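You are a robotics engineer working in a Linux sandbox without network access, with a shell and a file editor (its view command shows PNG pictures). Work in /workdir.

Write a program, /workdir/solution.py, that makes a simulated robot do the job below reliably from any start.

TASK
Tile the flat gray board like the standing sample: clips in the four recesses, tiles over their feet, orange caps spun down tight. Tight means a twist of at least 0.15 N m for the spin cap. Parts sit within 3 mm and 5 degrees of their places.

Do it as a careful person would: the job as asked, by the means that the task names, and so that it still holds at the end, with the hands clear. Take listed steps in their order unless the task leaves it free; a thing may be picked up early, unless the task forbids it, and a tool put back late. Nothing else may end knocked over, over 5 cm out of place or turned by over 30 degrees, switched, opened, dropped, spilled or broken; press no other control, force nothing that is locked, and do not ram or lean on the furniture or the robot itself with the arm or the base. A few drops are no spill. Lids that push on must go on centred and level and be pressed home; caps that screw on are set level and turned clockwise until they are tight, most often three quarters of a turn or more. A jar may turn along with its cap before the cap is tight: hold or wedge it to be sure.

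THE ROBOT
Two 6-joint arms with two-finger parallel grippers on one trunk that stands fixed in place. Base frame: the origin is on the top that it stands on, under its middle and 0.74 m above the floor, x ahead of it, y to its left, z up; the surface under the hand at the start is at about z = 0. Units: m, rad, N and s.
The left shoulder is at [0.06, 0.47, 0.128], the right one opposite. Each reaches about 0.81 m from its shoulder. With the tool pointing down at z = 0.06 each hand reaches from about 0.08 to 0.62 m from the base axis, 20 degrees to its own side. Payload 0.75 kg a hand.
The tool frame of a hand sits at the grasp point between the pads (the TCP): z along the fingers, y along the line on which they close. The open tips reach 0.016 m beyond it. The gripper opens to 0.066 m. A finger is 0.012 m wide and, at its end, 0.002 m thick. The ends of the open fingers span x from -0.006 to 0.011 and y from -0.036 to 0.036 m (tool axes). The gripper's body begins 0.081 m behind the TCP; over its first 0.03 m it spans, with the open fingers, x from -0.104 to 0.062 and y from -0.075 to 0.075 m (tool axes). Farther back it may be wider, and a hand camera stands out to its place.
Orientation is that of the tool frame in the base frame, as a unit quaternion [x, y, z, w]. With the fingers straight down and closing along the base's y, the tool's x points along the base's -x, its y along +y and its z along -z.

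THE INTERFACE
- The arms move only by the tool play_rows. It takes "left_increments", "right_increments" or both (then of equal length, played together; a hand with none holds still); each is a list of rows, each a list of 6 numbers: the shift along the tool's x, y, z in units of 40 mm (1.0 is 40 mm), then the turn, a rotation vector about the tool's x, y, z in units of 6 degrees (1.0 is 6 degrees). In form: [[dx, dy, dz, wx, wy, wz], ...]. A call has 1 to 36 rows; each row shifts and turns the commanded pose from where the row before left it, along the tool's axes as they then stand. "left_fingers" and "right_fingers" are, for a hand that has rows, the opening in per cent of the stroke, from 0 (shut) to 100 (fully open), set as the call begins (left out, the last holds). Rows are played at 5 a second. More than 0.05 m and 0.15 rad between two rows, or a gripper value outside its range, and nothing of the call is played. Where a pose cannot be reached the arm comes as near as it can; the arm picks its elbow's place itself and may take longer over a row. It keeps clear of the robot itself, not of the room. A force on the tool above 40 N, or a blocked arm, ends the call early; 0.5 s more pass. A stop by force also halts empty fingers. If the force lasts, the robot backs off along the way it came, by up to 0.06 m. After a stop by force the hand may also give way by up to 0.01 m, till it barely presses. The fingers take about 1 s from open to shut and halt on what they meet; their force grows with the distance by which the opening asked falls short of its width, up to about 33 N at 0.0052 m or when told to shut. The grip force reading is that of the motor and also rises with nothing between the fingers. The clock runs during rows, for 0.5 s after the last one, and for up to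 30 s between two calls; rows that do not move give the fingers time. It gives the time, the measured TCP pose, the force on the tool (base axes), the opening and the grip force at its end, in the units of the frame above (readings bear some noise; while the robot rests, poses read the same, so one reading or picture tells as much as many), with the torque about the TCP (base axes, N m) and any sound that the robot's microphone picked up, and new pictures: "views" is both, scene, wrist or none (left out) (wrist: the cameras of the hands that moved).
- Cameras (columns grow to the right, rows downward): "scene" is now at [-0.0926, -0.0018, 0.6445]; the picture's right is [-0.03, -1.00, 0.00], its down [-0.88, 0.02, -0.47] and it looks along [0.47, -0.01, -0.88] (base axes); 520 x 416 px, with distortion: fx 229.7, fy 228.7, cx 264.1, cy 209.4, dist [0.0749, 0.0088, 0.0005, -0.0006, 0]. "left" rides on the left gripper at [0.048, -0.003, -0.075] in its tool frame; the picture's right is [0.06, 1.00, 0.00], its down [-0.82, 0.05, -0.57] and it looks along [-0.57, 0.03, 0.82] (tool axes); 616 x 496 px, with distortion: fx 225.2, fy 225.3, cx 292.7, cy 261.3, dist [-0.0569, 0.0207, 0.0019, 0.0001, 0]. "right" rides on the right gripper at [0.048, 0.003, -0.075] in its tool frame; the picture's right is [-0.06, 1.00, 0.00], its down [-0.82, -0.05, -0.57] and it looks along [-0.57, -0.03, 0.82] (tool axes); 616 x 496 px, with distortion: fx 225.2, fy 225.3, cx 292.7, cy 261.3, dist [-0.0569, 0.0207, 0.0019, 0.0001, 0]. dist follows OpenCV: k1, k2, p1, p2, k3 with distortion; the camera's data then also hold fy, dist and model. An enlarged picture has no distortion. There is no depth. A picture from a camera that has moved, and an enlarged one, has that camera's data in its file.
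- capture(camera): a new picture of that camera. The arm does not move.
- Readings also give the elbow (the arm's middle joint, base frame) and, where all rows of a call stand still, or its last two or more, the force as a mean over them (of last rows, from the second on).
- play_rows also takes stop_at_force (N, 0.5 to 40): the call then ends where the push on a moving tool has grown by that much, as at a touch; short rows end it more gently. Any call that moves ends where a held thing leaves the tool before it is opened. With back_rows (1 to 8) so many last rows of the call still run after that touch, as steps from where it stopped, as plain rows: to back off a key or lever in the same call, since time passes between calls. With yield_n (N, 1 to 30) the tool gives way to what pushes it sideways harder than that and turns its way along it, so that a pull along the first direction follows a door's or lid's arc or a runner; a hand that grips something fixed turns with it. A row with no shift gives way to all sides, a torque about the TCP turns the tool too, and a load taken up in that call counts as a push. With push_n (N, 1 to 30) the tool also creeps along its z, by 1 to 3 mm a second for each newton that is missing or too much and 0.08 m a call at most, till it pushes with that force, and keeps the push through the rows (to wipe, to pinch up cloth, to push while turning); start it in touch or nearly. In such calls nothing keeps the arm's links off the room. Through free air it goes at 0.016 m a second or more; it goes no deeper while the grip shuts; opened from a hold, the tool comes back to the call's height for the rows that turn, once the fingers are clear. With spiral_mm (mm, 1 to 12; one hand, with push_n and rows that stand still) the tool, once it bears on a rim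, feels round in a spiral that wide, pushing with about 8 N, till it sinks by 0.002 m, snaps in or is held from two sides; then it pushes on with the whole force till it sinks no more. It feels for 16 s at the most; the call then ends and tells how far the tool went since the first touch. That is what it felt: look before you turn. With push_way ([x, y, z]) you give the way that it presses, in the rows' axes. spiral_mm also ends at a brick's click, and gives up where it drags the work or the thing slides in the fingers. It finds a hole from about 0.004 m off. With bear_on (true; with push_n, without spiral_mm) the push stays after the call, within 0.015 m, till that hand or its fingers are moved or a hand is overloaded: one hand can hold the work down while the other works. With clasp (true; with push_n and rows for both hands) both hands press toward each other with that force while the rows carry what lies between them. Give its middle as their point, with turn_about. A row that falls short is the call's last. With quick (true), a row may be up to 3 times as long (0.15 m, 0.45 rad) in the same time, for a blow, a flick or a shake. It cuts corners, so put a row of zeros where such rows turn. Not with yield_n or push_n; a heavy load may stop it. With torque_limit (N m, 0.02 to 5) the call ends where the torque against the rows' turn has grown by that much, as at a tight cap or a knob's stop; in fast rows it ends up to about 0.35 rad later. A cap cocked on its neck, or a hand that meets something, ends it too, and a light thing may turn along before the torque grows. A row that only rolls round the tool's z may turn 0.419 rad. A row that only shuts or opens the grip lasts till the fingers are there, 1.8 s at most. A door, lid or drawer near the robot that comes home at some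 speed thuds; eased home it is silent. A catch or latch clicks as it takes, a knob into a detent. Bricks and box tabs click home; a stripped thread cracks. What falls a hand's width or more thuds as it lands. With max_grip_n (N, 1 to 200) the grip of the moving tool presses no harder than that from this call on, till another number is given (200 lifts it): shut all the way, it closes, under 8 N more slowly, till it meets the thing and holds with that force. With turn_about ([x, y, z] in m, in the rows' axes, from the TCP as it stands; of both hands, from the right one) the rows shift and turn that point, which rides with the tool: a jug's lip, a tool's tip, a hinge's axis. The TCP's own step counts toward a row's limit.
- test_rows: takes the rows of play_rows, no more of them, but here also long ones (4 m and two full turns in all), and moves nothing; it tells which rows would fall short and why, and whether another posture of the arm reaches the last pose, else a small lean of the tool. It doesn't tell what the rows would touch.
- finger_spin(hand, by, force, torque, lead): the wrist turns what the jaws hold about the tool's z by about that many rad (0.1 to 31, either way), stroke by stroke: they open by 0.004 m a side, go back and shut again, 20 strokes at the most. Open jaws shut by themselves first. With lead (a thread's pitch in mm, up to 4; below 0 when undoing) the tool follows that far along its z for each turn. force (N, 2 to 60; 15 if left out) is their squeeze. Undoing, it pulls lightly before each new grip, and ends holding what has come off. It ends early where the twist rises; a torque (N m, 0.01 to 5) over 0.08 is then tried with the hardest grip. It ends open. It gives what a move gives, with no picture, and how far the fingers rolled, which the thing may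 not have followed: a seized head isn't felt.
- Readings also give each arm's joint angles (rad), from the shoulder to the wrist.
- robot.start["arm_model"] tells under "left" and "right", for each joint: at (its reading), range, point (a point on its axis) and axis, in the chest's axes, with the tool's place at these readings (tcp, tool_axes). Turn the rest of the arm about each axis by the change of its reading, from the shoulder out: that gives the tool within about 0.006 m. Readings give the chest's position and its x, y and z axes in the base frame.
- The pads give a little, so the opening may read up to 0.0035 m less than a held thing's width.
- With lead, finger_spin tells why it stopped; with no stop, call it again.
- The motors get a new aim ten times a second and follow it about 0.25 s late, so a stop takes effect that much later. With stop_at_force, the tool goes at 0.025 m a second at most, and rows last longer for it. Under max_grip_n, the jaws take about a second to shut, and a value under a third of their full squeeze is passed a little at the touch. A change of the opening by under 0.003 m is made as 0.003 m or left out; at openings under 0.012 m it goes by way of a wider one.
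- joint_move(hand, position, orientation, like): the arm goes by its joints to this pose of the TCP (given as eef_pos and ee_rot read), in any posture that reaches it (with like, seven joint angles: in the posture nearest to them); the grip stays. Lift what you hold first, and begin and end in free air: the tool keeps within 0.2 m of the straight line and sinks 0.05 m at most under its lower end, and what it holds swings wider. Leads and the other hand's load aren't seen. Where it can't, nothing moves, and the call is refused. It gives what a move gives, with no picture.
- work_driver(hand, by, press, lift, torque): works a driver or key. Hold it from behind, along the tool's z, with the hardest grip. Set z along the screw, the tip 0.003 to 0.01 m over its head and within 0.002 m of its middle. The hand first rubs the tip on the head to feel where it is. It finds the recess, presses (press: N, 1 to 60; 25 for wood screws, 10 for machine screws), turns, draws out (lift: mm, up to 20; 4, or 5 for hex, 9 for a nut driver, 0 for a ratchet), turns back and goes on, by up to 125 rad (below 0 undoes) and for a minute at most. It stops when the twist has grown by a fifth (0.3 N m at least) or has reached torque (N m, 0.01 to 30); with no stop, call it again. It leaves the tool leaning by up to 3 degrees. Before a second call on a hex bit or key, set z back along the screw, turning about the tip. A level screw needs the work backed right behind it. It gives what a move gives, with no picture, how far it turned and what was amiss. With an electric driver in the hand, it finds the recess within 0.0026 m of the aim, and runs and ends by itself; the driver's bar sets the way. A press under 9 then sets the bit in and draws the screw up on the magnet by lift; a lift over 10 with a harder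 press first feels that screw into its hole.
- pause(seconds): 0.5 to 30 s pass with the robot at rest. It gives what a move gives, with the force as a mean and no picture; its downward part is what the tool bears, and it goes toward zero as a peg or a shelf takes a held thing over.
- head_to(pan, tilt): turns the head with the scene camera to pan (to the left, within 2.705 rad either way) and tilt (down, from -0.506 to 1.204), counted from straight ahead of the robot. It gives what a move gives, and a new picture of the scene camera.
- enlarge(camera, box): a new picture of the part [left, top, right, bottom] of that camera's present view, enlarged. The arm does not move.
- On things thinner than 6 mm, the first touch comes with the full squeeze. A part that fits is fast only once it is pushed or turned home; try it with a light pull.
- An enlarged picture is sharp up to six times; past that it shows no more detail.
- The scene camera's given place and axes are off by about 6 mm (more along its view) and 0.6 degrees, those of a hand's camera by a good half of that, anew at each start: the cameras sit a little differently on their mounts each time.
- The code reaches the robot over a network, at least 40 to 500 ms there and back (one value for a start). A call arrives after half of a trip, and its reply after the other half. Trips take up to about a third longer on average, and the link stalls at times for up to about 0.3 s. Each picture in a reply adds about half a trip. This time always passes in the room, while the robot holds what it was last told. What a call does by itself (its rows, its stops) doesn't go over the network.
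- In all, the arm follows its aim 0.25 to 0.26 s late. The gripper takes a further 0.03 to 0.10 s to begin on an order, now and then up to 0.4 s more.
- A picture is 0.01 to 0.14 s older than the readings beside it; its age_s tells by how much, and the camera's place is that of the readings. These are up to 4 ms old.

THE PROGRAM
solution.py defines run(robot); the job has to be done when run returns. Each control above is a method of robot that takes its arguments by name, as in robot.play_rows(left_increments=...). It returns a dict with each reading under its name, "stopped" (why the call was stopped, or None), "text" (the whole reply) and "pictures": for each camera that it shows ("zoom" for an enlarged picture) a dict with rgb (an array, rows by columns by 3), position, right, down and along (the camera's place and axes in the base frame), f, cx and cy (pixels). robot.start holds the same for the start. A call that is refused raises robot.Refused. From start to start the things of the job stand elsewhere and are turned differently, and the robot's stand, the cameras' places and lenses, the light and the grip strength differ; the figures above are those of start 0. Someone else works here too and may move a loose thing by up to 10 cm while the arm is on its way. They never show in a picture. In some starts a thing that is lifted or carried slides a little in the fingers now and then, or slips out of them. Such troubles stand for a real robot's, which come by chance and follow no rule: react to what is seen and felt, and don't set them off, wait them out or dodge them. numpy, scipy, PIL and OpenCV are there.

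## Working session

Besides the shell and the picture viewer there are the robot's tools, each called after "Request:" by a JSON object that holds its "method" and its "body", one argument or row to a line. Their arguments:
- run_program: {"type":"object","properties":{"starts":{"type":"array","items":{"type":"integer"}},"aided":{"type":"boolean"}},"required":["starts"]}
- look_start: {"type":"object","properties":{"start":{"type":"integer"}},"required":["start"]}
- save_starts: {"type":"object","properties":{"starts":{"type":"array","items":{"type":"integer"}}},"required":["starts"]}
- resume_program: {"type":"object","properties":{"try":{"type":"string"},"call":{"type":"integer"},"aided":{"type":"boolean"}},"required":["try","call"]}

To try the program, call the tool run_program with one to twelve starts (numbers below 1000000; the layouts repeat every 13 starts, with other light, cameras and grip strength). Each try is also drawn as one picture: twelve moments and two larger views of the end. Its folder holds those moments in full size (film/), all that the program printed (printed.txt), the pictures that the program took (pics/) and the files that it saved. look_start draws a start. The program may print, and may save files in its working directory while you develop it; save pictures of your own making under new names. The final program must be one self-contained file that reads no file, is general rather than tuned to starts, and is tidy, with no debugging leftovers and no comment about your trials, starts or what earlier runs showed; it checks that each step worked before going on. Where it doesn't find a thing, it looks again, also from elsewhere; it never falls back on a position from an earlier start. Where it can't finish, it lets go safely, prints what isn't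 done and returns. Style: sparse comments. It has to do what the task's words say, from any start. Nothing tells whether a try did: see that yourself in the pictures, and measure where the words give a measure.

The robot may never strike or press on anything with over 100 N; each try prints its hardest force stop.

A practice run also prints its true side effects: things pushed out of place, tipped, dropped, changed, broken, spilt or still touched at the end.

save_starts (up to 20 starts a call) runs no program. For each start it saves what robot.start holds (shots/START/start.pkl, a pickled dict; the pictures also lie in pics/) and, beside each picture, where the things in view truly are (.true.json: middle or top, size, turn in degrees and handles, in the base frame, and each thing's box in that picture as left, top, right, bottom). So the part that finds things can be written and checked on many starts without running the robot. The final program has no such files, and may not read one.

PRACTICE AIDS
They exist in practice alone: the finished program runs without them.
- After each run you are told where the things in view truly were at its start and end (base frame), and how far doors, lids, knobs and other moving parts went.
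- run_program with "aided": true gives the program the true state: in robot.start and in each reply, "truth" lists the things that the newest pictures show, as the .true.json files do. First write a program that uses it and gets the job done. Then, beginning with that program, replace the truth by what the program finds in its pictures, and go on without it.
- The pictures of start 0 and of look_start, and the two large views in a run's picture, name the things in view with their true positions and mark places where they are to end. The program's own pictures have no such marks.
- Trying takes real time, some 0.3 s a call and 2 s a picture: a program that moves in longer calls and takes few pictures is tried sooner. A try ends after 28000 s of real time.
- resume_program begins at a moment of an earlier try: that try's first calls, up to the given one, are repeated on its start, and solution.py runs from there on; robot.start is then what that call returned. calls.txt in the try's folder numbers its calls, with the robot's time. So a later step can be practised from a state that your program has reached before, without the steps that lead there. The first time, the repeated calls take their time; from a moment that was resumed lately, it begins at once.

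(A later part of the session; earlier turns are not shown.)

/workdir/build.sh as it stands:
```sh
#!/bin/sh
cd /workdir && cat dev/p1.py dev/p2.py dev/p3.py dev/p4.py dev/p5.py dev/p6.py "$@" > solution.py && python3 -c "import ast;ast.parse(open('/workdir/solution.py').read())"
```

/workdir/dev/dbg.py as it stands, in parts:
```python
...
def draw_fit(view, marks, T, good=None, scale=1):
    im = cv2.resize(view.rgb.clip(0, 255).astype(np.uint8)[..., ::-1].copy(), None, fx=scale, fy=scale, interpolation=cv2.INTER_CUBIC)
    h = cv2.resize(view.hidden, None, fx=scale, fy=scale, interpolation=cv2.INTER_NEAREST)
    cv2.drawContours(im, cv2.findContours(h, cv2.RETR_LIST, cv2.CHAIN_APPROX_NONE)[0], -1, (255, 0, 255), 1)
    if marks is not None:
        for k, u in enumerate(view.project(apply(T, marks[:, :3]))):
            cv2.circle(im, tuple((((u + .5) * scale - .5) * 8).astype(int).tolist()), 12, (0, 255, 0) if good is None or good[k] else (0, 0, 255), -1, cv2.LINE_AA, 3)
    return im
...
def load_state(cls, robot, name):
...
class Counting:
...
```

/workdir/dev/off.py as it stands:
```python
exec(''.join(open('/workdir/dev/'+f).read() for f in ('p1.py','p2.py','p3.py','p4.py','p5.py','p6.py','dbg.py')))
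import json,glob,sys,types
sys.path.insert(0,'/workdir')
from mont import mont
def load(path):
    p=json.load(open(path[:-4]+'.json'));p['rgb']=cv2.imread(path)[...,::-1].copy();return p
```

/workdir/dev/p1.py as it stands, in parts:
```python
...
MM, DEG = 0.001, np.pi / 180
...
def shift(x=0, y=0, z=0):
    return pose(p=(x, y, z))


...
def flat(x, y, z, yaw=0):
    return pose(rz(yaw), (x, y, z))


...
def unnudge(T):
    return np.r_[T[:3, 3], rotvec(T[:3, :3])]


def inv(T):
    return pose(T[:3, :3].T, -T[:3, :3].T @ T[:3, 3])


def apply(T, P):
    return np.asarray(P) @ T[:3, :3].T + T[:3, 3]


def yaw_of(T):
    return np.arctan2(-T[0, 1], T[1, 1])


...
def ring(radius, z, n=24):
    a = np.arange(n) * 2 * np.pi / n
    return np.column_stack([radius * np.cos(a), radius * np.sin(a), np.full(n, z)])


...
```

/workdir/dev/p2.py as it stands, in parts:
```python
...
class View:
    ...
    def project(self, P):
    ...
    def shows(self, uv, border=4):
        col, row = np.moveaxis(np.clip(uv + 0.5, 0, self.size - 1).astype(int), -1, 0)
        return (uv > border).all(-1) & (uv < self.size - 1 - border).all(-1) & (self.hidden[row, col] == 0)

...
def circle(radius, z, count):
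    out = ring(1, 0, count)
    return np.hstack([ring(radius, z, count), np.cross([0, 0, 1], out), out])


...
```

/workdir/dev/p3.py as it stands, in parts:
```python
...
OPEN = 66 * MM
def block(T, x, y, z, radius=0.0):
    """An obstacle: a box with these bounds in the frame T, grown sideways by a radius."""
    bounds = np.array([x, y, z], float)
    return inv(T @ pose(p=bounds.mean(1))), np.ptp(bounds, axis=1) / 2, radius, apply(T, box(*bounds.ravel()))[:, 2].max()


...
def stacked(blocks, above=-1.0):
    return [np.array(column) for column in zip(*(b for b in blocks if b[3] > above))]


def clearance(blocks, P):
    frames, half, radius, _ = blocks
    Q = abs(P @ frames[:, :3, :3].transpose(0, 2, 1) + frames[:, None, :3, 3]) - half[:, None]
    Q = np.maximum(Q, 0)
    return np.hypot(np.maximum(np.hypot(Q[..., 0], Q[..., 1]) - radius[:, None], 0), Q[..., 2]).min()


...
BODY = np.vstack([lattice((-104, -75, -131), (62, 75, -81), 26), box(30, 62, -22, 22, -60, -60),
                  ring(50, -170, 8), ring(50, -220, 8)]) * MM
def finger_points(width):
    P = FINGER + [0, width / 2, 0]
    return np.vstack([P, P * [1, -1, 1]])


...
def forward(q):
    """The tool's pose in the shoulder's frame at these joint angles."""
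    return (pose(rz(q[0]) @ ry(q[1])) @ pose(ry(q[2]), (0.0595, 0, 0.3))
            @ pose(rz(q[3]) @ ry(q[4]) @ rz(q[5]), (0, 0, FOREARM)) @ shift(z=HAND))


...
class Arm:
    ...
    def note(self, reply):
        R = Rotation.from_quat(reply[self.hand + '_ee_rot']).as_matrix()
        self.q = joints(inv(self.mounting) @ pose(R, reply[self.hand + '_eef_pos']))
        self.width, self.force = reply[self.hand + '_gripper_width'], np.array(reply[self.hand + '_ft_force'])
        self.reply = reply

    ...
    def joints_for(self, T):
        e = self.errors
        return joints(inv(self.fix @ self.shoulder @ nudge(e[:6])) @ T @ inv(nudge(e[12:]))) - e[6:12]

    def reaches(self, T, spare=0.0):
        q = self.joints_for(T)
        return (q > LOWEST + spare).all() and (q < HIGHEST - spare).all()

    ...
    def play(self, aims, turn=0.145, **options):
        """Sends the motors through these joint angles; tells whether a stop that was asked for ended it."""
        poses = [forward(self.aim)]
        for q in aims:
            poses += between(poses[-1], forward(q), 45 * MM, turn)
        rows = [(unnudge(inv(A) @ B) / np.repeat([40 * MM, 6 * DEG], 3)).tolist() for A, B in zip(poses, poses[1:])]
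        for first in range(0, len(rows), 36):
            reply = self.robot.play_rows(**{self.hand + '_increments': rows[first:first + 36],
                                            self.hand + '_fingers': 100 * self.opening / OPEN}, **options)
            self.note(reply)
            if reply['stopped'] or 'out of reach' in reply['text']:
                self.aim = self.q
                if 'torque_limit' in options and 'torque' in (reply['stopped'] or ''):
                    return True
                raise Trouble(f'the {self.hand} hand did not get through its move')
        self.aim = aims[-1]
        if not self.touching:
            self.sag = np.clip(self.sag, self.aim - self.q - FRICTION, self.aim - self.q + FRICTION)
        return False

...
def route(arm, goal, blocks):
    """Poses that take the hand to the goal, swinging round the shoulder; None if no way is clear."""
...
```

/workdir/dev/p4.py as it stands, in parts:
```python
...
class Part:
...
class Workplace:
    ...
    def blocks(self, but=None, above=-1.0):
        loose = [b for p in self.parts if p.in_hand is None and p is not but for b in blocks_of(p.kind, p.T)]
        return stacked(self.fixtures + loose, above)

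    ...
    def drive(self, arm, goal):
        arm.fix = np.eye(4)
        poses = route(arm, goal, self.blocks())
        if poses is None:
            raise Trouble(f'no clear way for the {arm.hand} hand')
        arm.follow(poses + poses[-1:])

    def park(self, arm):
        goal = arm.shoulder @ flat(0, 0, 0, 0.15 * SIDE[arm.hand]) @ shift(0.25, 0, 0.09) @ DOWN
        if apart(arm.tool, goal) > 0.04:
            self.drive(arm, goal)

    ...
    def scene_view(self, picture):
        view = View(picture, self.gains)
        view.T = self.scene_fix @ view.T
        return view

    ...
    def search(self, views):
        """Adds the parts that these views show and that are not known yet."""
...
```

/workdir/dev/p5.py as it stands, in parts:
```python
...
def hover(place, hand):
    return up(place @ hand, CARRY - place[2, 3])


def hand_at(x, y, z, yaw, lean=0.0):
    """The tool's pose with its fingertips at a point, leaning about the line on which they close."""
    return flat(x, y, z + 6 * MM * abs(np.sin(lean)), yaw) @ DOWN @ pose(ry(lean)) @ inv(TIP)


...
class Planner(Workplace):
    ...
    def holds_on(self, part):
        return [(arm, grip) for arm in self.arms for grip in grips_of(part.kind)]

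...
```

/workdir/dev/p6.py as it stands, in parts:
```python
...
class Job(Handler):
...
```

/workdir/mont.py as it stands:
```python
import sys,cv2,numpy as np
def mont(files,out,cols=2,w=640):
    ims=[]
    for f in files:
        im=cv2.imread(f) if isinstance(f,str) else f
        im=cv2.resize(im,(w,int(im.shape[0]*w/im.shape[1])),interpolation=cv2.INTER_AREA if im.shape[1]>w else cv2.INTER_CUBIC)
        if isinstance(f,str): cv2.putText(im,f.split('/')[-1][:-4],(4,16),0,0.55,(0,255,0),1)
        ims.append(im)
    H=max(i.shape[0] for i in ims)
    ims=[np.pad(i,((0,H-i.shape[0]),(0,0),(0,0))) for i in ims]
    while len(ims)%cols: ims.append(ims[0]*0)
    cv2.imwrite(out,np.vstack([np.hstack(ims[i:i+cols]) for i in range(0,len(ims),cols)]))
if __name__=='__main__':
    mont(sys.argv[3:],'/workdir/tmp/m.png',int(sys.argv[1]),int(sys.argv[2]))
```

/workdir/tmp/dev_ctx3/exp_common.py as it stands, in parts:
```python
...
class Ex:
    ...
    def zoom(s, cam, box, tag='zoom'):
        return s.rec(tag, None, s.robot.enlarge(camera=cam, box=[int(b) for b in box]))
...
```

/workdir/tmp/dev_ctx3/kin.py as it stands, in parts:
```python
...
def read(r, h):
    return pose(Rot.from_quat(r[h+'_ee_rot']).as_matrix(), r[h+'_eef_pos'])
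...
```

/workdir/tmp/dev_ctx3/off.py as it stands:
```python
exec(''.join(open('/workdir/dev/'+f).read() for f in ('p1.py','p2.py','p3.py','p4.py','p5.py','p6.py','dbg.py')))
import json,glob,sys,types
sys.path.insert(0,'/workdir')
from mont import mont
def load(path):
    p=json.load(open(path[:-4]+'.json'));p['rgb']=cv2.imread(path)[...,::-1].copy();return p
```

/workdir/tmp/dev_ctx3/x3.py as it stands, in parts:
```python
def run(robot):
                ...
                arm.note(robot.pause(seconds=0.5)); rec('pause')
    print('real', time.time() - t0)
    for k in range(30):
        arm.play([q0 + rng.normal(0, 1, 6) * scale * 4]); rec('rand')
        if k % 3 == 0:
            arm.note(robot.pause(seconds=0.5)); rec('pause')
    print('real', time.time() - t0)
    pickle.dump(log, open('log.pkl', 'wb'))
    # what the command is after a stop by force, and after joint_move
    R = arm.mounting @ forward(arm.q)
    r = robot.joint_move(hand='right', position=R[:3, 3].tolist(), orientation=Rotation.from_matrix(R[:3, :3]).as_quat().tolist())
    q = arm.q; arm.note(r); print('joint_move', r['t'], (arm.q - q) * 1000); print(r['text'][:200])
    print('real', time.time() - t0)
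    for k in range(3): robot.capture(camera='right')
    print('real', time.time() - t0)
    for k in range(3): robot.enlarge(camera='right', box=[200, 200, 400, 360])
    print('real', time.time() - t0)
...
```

```bash
cd /workdir && cat > dev/x8.py <<'E'
import re
def scan(arm, poses):
    way = route(arm, poses[0], stacked([block(shift(z=-5), (0, 0), (0, 0), (0, 0))], -9))
    if way is None: return 'noroute'
    way = way[3::4] + way[-1:]
    P = [forward(arm.aim)] + [forward(arm.joints_for(T)) for T in way + poses[1:]]
    rows = [(unnudge(inv(A) @ B) / np.repeat([40 * MM, 6 * DEG], 3)).tolist() for A, B in zip(P, P[1:])]
    t = arm.robot.test_rows(**{arm.hand + '_increments': rows[:36]})['text']
    m = re.search(r'row[s]? (\d+)', t)
    if arm.robot.calls < 3: print(t[:600])
    return (int(m.group(1)) - len(way), t[m.start():m.start() + 200]) if m and 'short' in t else None
def run(robot):
    w = Job(Counting(robot))
    out = []
    for a in w.arms: w.park(a)
    arm = w.arms[0]
    w.robot.calls = 0
    for swing in (-0.36, -1.2):
        for lean in (0, 14, -14):
            row = []
            for yaw in range(-150, 151, 50):
                rs = np.arange(0.28, 0.09, -0.01)
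                poses = [arm.shoulder @ flat(0, 0, -0.128, swing) @ hand_at(r, 0, 0.003, yaw * DEG, lean * DEG) for r in rs]
                s = scan(arm, poses)
                if s and s != 'noroute':
                    T = poses[min(max(s[0], 0), len(poses) - 1)]
                    out.append(('base', T, s[1]))
                    row.append('%d(%.2f,%d,%d)' % (rs[min(max(s[0], 0), len(poses) - 1)] * 1000, arm.joints_for(T)[2], clearance(w.blocks(), apply(T, BODY)) * 1000, clearance(w.blocks(), apply(T, finger_points(OPEN))) * 1000))
                else: row.append(str(s))
            print('base', swing, lean, *row)
    for lean in (0, 22, -22):
        row = []
        for yaw in range(-150, 151, 50):
            xs = np.arange(0.2, 0.01, -0.01)
            poses = [hand_at(x, 0, 0.02, yaw * DEG - 1.5, lean * DEG) for x in xs]
            s = scan(arm, poses)
            if s and s != 'noroute':
                T = poses[min(max(s[0], 0), len(poses) - 1)]
                out.append(('trunk', T, s[1]))
                row.append('%d(%d,%d)' % (xs[min(max(s[0], 0), len(poses) - 1)] * 1000, clearance(w.blocks(), apply(T, BODY)) * 1000, clearance(w.blocks(), apply(T, finger_points(OPEN))) * 1000))
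            else: row.append(str(s))
        print('trunk', lean, *row)
    pickle.dump(out, open('out.pkl', 'wb'))
    w.drive(arm, hand_at(0.25, 0.2, 0.15, -0.8))
    def show(tag): print(tag, ((arm.aim - arm.q) * 1e3).round(), arm.force, arm.reply['left_torque'], arm.reply['t'])
    show('before')
    for k in range(3):
        try: arm.play([arm.aim + [0.3, 0.1, -0.1, 0, 0, 0.5]], stop_at_force=0.5)
        except Trouble: pass
        show('stopped')
        P = arm.mounting @ forward(arm.q); goal = arm.q
        r = w.robot.joint_move(hand='left', position=P[:3, 3].tolist(), orientation=Rotation.from_matrix(P[:3, :3]).as_quat().tolist())
        arm.note(r); arm.aim = goal; show('joint_move')
        if not k: print(r['text'][-400:])
        w.drive(arm, hand_at(0.25, 0.6, 0.15, 0.5)); show('far')
        w.drive(arm, hand_at(0.25, 0.2, 0.15, -0.8)); show('back')
E
./build.sh dev/dbg.py dev/x8.py
```

```text
(no output)
```

Request:
{"method": "run_program", "body": {
  "starts": [8],
  "aided": true
}}

```text
start 8: the program ran to its end; ended at 56 s after 78 calls; force stops 0; side effects: none; picture: runs/023_start8/film.png
truly, at the start (base frame, m): red half tile middle [0.412, -0.433, 0.005], turned 163.0 degrees; yellow half tile middle [0.137, -0.089, 0.005], turned 31.0 degrees; white long tile middle [0.225, 0.411, 0.005], turned 93.0 degrees; white long tile middle [0.49, 0.394, 0.005], turned -32.0 degrees; leveling clip middle [0.496, -0.208, 0.022], turned 130.0 degrees; leveling clip middle [0.376, -0.269, 0.022], turned 55.0 degrees; leveling clip middle [0.555, -0.304, 0.022], turned -20.0 degrees; leveling clip middle [0.268, -0.292, 0.022], turned -171.0 degrees; spin cap middle [0.436, -0.146, 0.013], turned 150.0 degrees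; spin cap middle [0.459, 0.019, 0.013], turned -1.0 degrees; spin cap middle [0.255, -0.075, 0.013], turned 124.0 degrees; spin cap middle [0.528, -0.112, 0.013], turned -137.0 degrees; green half tile middle [0.255, -0.215, 0.005], turned 0.0 degrees; grey long tile middle [0.325, 0.41, 0.005], turned -90.0 degrees
truly, at the end (base frame, m): red half tile middle [0.412, -0.433, 0.005], turned 163.0 degrees; yellow half tile middle [0.137, -0.089, 0.005], turned 31.0 degrees; white long tile middle [0.225, 0.411, 0.005], turned 93.0 degrees; white long tile middle [0.49, 0.394, 0.005], turned -32.0 degrees; leveling clip middle [0.496, -0.208, 0.022], turned 130.0 degrees; leveling clip middle [0.376, -0.269, 0.022], turned 55.0 degrees; leveling clip middle [0.555, -0.304, 0.022], turned -20.0 degrees; leveling clip middle [0.268, -0.292, 0.022], turned -171.0 degrees; spin cap middle [0.436, -0.146, 0.013], turned 150.0 degrees; spin cap middle [0.459, 0.019, 0.013], turned -1.0 degrees; spin cap middle [0.255, -0.075, 0.013], turned 124.0 degrees; spin cap middle [0.528, -0.112, 0.013], turned -137.0 degrees; grey long tile middle [0.325, 0.41, 0.005], turned -90.0 degrees; green half tile middle [0.255, -0.215, 0.005], turned 0.0 degrees
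last pose from here)
left hand would fall short: row 16, 17, 18, 19, 20, 21, 22, 23, 24 (row 16: the arm would meet the robot's body; short by 0.008 m and 0.0 rad; no clear posture reaches the last pose from here)
base -0.36 0 149(2.76,0,12) 169(2.69,22,12) 169(2.68,4,21) 119(2.83,0,8) 159(2.71,0,12) 169(2.69,22,12) 159(2.73,0,20)
base -0.36 14 179(2.80,0,27) 169(2.70,22,10) 149(2.64,4,8) 109(2.71,4,1) 139(2.67,0,0) 169(2.70,22,10) 209(2.72,0,48)
base -0.36 -14 129(2.68,0,0) 169(2.65,22,15) 179(2.75,0,23) 179(2.81,17,57) 179(2.75,0,23) 169(2.65,22,15) 139(2.65,0,9)
base -1.2 0 149(2.76,0,12) 159(2.72,12,4) 149(2.74,0,3) 119(2.83,0,8) 159(2.71,0,12) 159(2.72,12,4) 149(2.76,0,12)
base -1.2 14 209(2.72,0,48) 169(2.70,22,10) 139(2.67,0,0) 109(2.71,4,1) 149(2.64,4,8) 169(2.70,22,10) 169(2.83,0,20)
base -1.2 -14 139(2.65,0,9) 159(2.68,12,7) 169(2.78,0,16) 169(2.84,7,48) 169(2.78,0,16) 159(2.68,12,7) 129(2.68,0,0)
trunk 0 89(0,0) 109(0,34) 79(0,0) 89(0,0) 69(0,0) 49(0,0) 89(0,0)
trunk 22 99(0,0) 169(0,66) 99(0,0) 89(0,0) 59(0,0) 49(0,0) 79(0,0)
trunk -22 69(0,0) 39(0,0) 69(0,0) 89(0,0) 89(0,0) 99(0,14) 89(0,0)
before [-6. 12. -9.  8. -1. -7.] [-2.4  1.7  0.1] [0.09, 0.1, 0.03] 20.2
stopped [0. 0. 0. 0. 0. 0.] [-0.4  0.6  0.3] [0.09, 0.02, -0.03] 21.5
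joint_move [ 0. -2. -2. -1.  1.  0.] [ 1.3 -0.3  0.9] [0.02, 0.0, 0.02] 22.3
_ee_rot: [0.074, 0.997, 0.009, -0.003]
right_ft_force: [0.1, -0.3, 1.0]
right_torque: [-0.01, 0.04, 0.01]
right_gripper_width: 0.0661
right_grip_force: 0.0
right_joint angles: [-0.162, -0.363, 0.0, 1.983, 0.017, 1.531, -0.014]
right_elbow: [0.0099, -0.4619, 0.4298]
chest position: [-0.0001, -0.0, 0.1277]
chest axes: [[1.0, 0.0, 0.0], [0.0, 1.0, 0.0], [0.0, 0.0, 1.0]]
head pan, tilt: [0.087, 1.037]
far [  6. -10.  -3.  -5.   4.   2.] [1.6 1.5 0.7] [0.1, -0.05, -0.02] 27.3
back [ -4.  -4. -11.   2.  -2.   2.] [-1.6  1.4 -1.7] [-0.12, -0.02, 0.02] 32.3
stopped [0. 0. 0. 0. 0. 0.] [-0.2  0.4 -0.9] [0.07, 0.02, -0.02] 33.6
joint_move [-0. -3. -1.  0. -1.  2.] [ 0.  -0.5  0.9] [-0.04, 0.0, -0.01] 34.4
far [  8. -15.  -1.  -3.   3.  11.] [2.3 0.6 0.7] [0.06, -0.11, 0.0] 39.4
back [ -3.  -5. -13.   0.   2.  -0.] [-1.   2.  -1.5] [-0.1, -0.04, -0.03] 44.4
stopped [0. 0. 0. 0. 0. 0.] [ 0.3  0.3 -0.1] [0.05, 0.04, -0.01] 45.6
joint_move [ 0. -4. -0.  0. -1.  2.] [0.3 0.1 1.4] [0.01, 0.01, 0.0] 46.4
far [  2. -14.  -2.   2.   4.  -3.] [2.6 1.8 0. ] [0.11, -0.04, -0.01] 51.4
back [ -2.  -4. -16.   3.   5.  -0.] [-0.6  2.6 -1.4] [-0.13, -0.05, 0.02] 56.4
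```

```bash
cd /workdir && cat > tmp/t11.py <<'E'
exec(open('/workdir/dev/off.py').read())
class R: pass
w=load_state(Job,R(),'/workdir/runs/022_start5/state124.pkl')
p=Part('clip',flat(-.19253,.05509,0,8*DEG));w.parts.append(p)
print(w.base[:3,3])
blocks=w.blocks(p,0.004)
for arm,g in w.holds_on(p):
    low=p.T@g.T;high=hover(p.T,g.T)
    if g.opening<0.03 and arm.reaches(low) and arm.reaches(high):
        print(arm.hand[0],'yaw %d lean %d'%(yaw_of(g.T)/DEG,np.arcsin(g.T[2,0])/DEG),'fing %.0f'%(clearance(blocks,apply(low,finger_points(g.opening)))*1e3),'body %.0f %.0f'%(clearance(blocks,apply(low,BODY))*1e3,clearance(blocks,apply(high,BODY))*1e3),end=' | ')
E
python3 tmp/t11.py; ls runs/022_start5/pics | tail -32 | grep png | tr '\n' ' '; python3 mont.py 3 500 runs/022_start5/v017.jpg $(ls runs/022_start5/pics/*zoom.png | tail -7 | head -2)
```

```text
[-0.26  0.04  0.  ]
l yaw -90 lean 0 fing 0 body 0 0 | l yaw -90 lean 7 fing 0 body 0 0 | l yaw -90 lean -7 fing 0 body 0 0 | l yaw -90 lean 14 fing 0 body 0 0 | l yaw -90 lean -14 fing 0 body 0 0 | l yaw -90 lean 22 fing 0 body 0 0 | l yaw -90 lean -22 fing 0 body 0 0 | l yaw -90 lean -32 fing 0 body 0 0 | l yaw 0 lean 0 fing 0 body 0 0 | l yaw 0 lean 7 fing 0 body 0 0 | l yaw 0 lean -7 fing 0 body 0 0 | l yaw 0 lean 14 fing 0 body 0 0 | l yaw 0 lean -14 fing 0 body 0 0 | l yaw 0 lean 22 fing 0 body 11 11 | l yaw 0 lean -22 fing 0 body 0 0 | l yaw 0 lean 32 fing 0 body 18 26 | l yaw 0 lean -32 fing 0 body 0 0 | l yaw 180 lean 0 fing 0 body 0 0 | l yaw 180 lean 7 fing 0 body 0 0 | l yaw 180 lean -7 fing 0 body 0 0 | l yaw 180 lean 14 fing 0 body 0 0 | l yaw 180 lean -14 fing 0 body 0 0 | l yaw 180 lean 22 fing 0 body 0 0 | l yaw 180 lean -22 fing 0 body 0 0 | l yaw 180 lean 32 fing 0 body 0 0 | l yaw 180 lean -32 fing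 0 body 0 11 | r yaw 90 lean 0 fing 0 body 0 0 | r yaw 90 lean 7 fing 0 body 0 0 | r yaw 90 lean -7 fing 0 body 0 0 | r yaw 90 lean 14 fing 0 body 0 0 | r yaw 90 lean -14 fing 0 body 0 0 | r yaw 90 lean 22 fing 0 body 0 0 | r yaw 90 lean -22 fing 0 body 0 0 | r yaw 90 lean -32 fing 0 body 0 0 | r yaw -90 lean 32 fing 0 body 0 0 | r yaw 0 lean 0 fing 0 body 0 0 | r yaw 0 lean 7 fing 0 body 0 0 | r yaw 0 lean -7 fing 0 body 0 0 | r yaw 0 lean 14 fing 0 body 0 0 | r yaw 0 lean -14 fing 0 body 0 0 | r yaw 0 lean 22 fing 0 body 11 11 | r yaw 0 lean -22 fing 0 body 0 0 | r yaw 0 lean 32 fing 0 body 18 26 | r yaw 0 lean -32 fing 0 body 0 0 | r yaw 180 lean 0 fing 0 body 0 0 | r yaw 180 lean 7 fing 0 body 0 0 | r yaw 180 lean -7 fing 0 body 0 0 | r yaw 180 lean 14 fing 0 body 0 0 | r yaw 180 lean -14 fing 0 body 0 0 | r yaw 180 lean 22 fing 0 body 0 0 | r yaw 180 lean -22 fing 0 body 0 0 | r yaw 180 lean 32 fing 0 body 0 0 | r yaw 180 lean -32 fing 0 body 0 11 | 187_zoom.png 188_zoom.png 189_zoom.png 190_zoom.png 191_zoom.png 192_zoom.png 195_zoom.png 199_zoom.png 200_zoom.png 201_zoom.png 202_zoom.png 203_zoom.png 204_zoom.png 205_zoom.png 206_zoom.png 207_scene.png 
```

View /workdir/tmp/m.png

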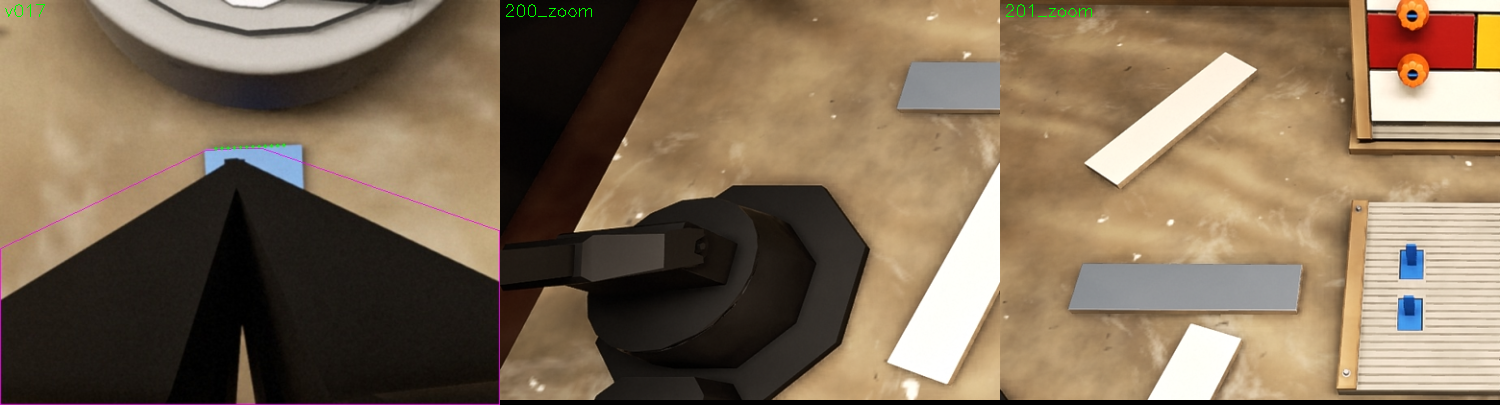

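```bash
cd /workdir && cat > tmp/t14.py <<'E'
exec(open('/workdir/dev/off.py').read())
class R: pass
w=load_state(Job,R(),'/workdir/runs/022_start5/state124.pkl')
ims=[]
def over(v,sc):
    im=draw_fit(v,None,None,scale=sc)
    for P,c in ((ring(.05,0,60)+[-.006,0,0],(0,255,0)),(ring(.05,.016,60)+[-.006,0,0],(0,255,255)),(np.vstack([ring(.022,z,20)+[-0.005-.14*z,0,0] for z in (0.05,.1,.2,.3,.4)]),(0,0,255))):
        for u in v.project(apply(w.base,P)): cv2.circle(im,tuple((u*sc).astype(int).tolist()),1,c,-1)
    return im
for f in sorted(glob.glob('/workdir/runs/022_start5/pics/*zoom.png'))[-12:]:
    p=load(f);v=w.scene_view(p)
    uv=v.project(apply(w.base,[0,0,0.0]))
    if v.shows(uv[None],30)[0] and p['position'][2]>0.5: ims.append(over(v,1));print(f)
ims.append(over(w.scene_view(w.picture),2)[400:,300:800])
mont(ims[-2:],'tmp/m.png',2,600)
E
python3 tmp/t14.py
```

```text
/workdir/runs/022_start5/pics/190_zoom.png
/workdir/runs/022_start5/pics/202_zoom.png
/workdir/runs/022_start5/pics/204_zoom.png
```

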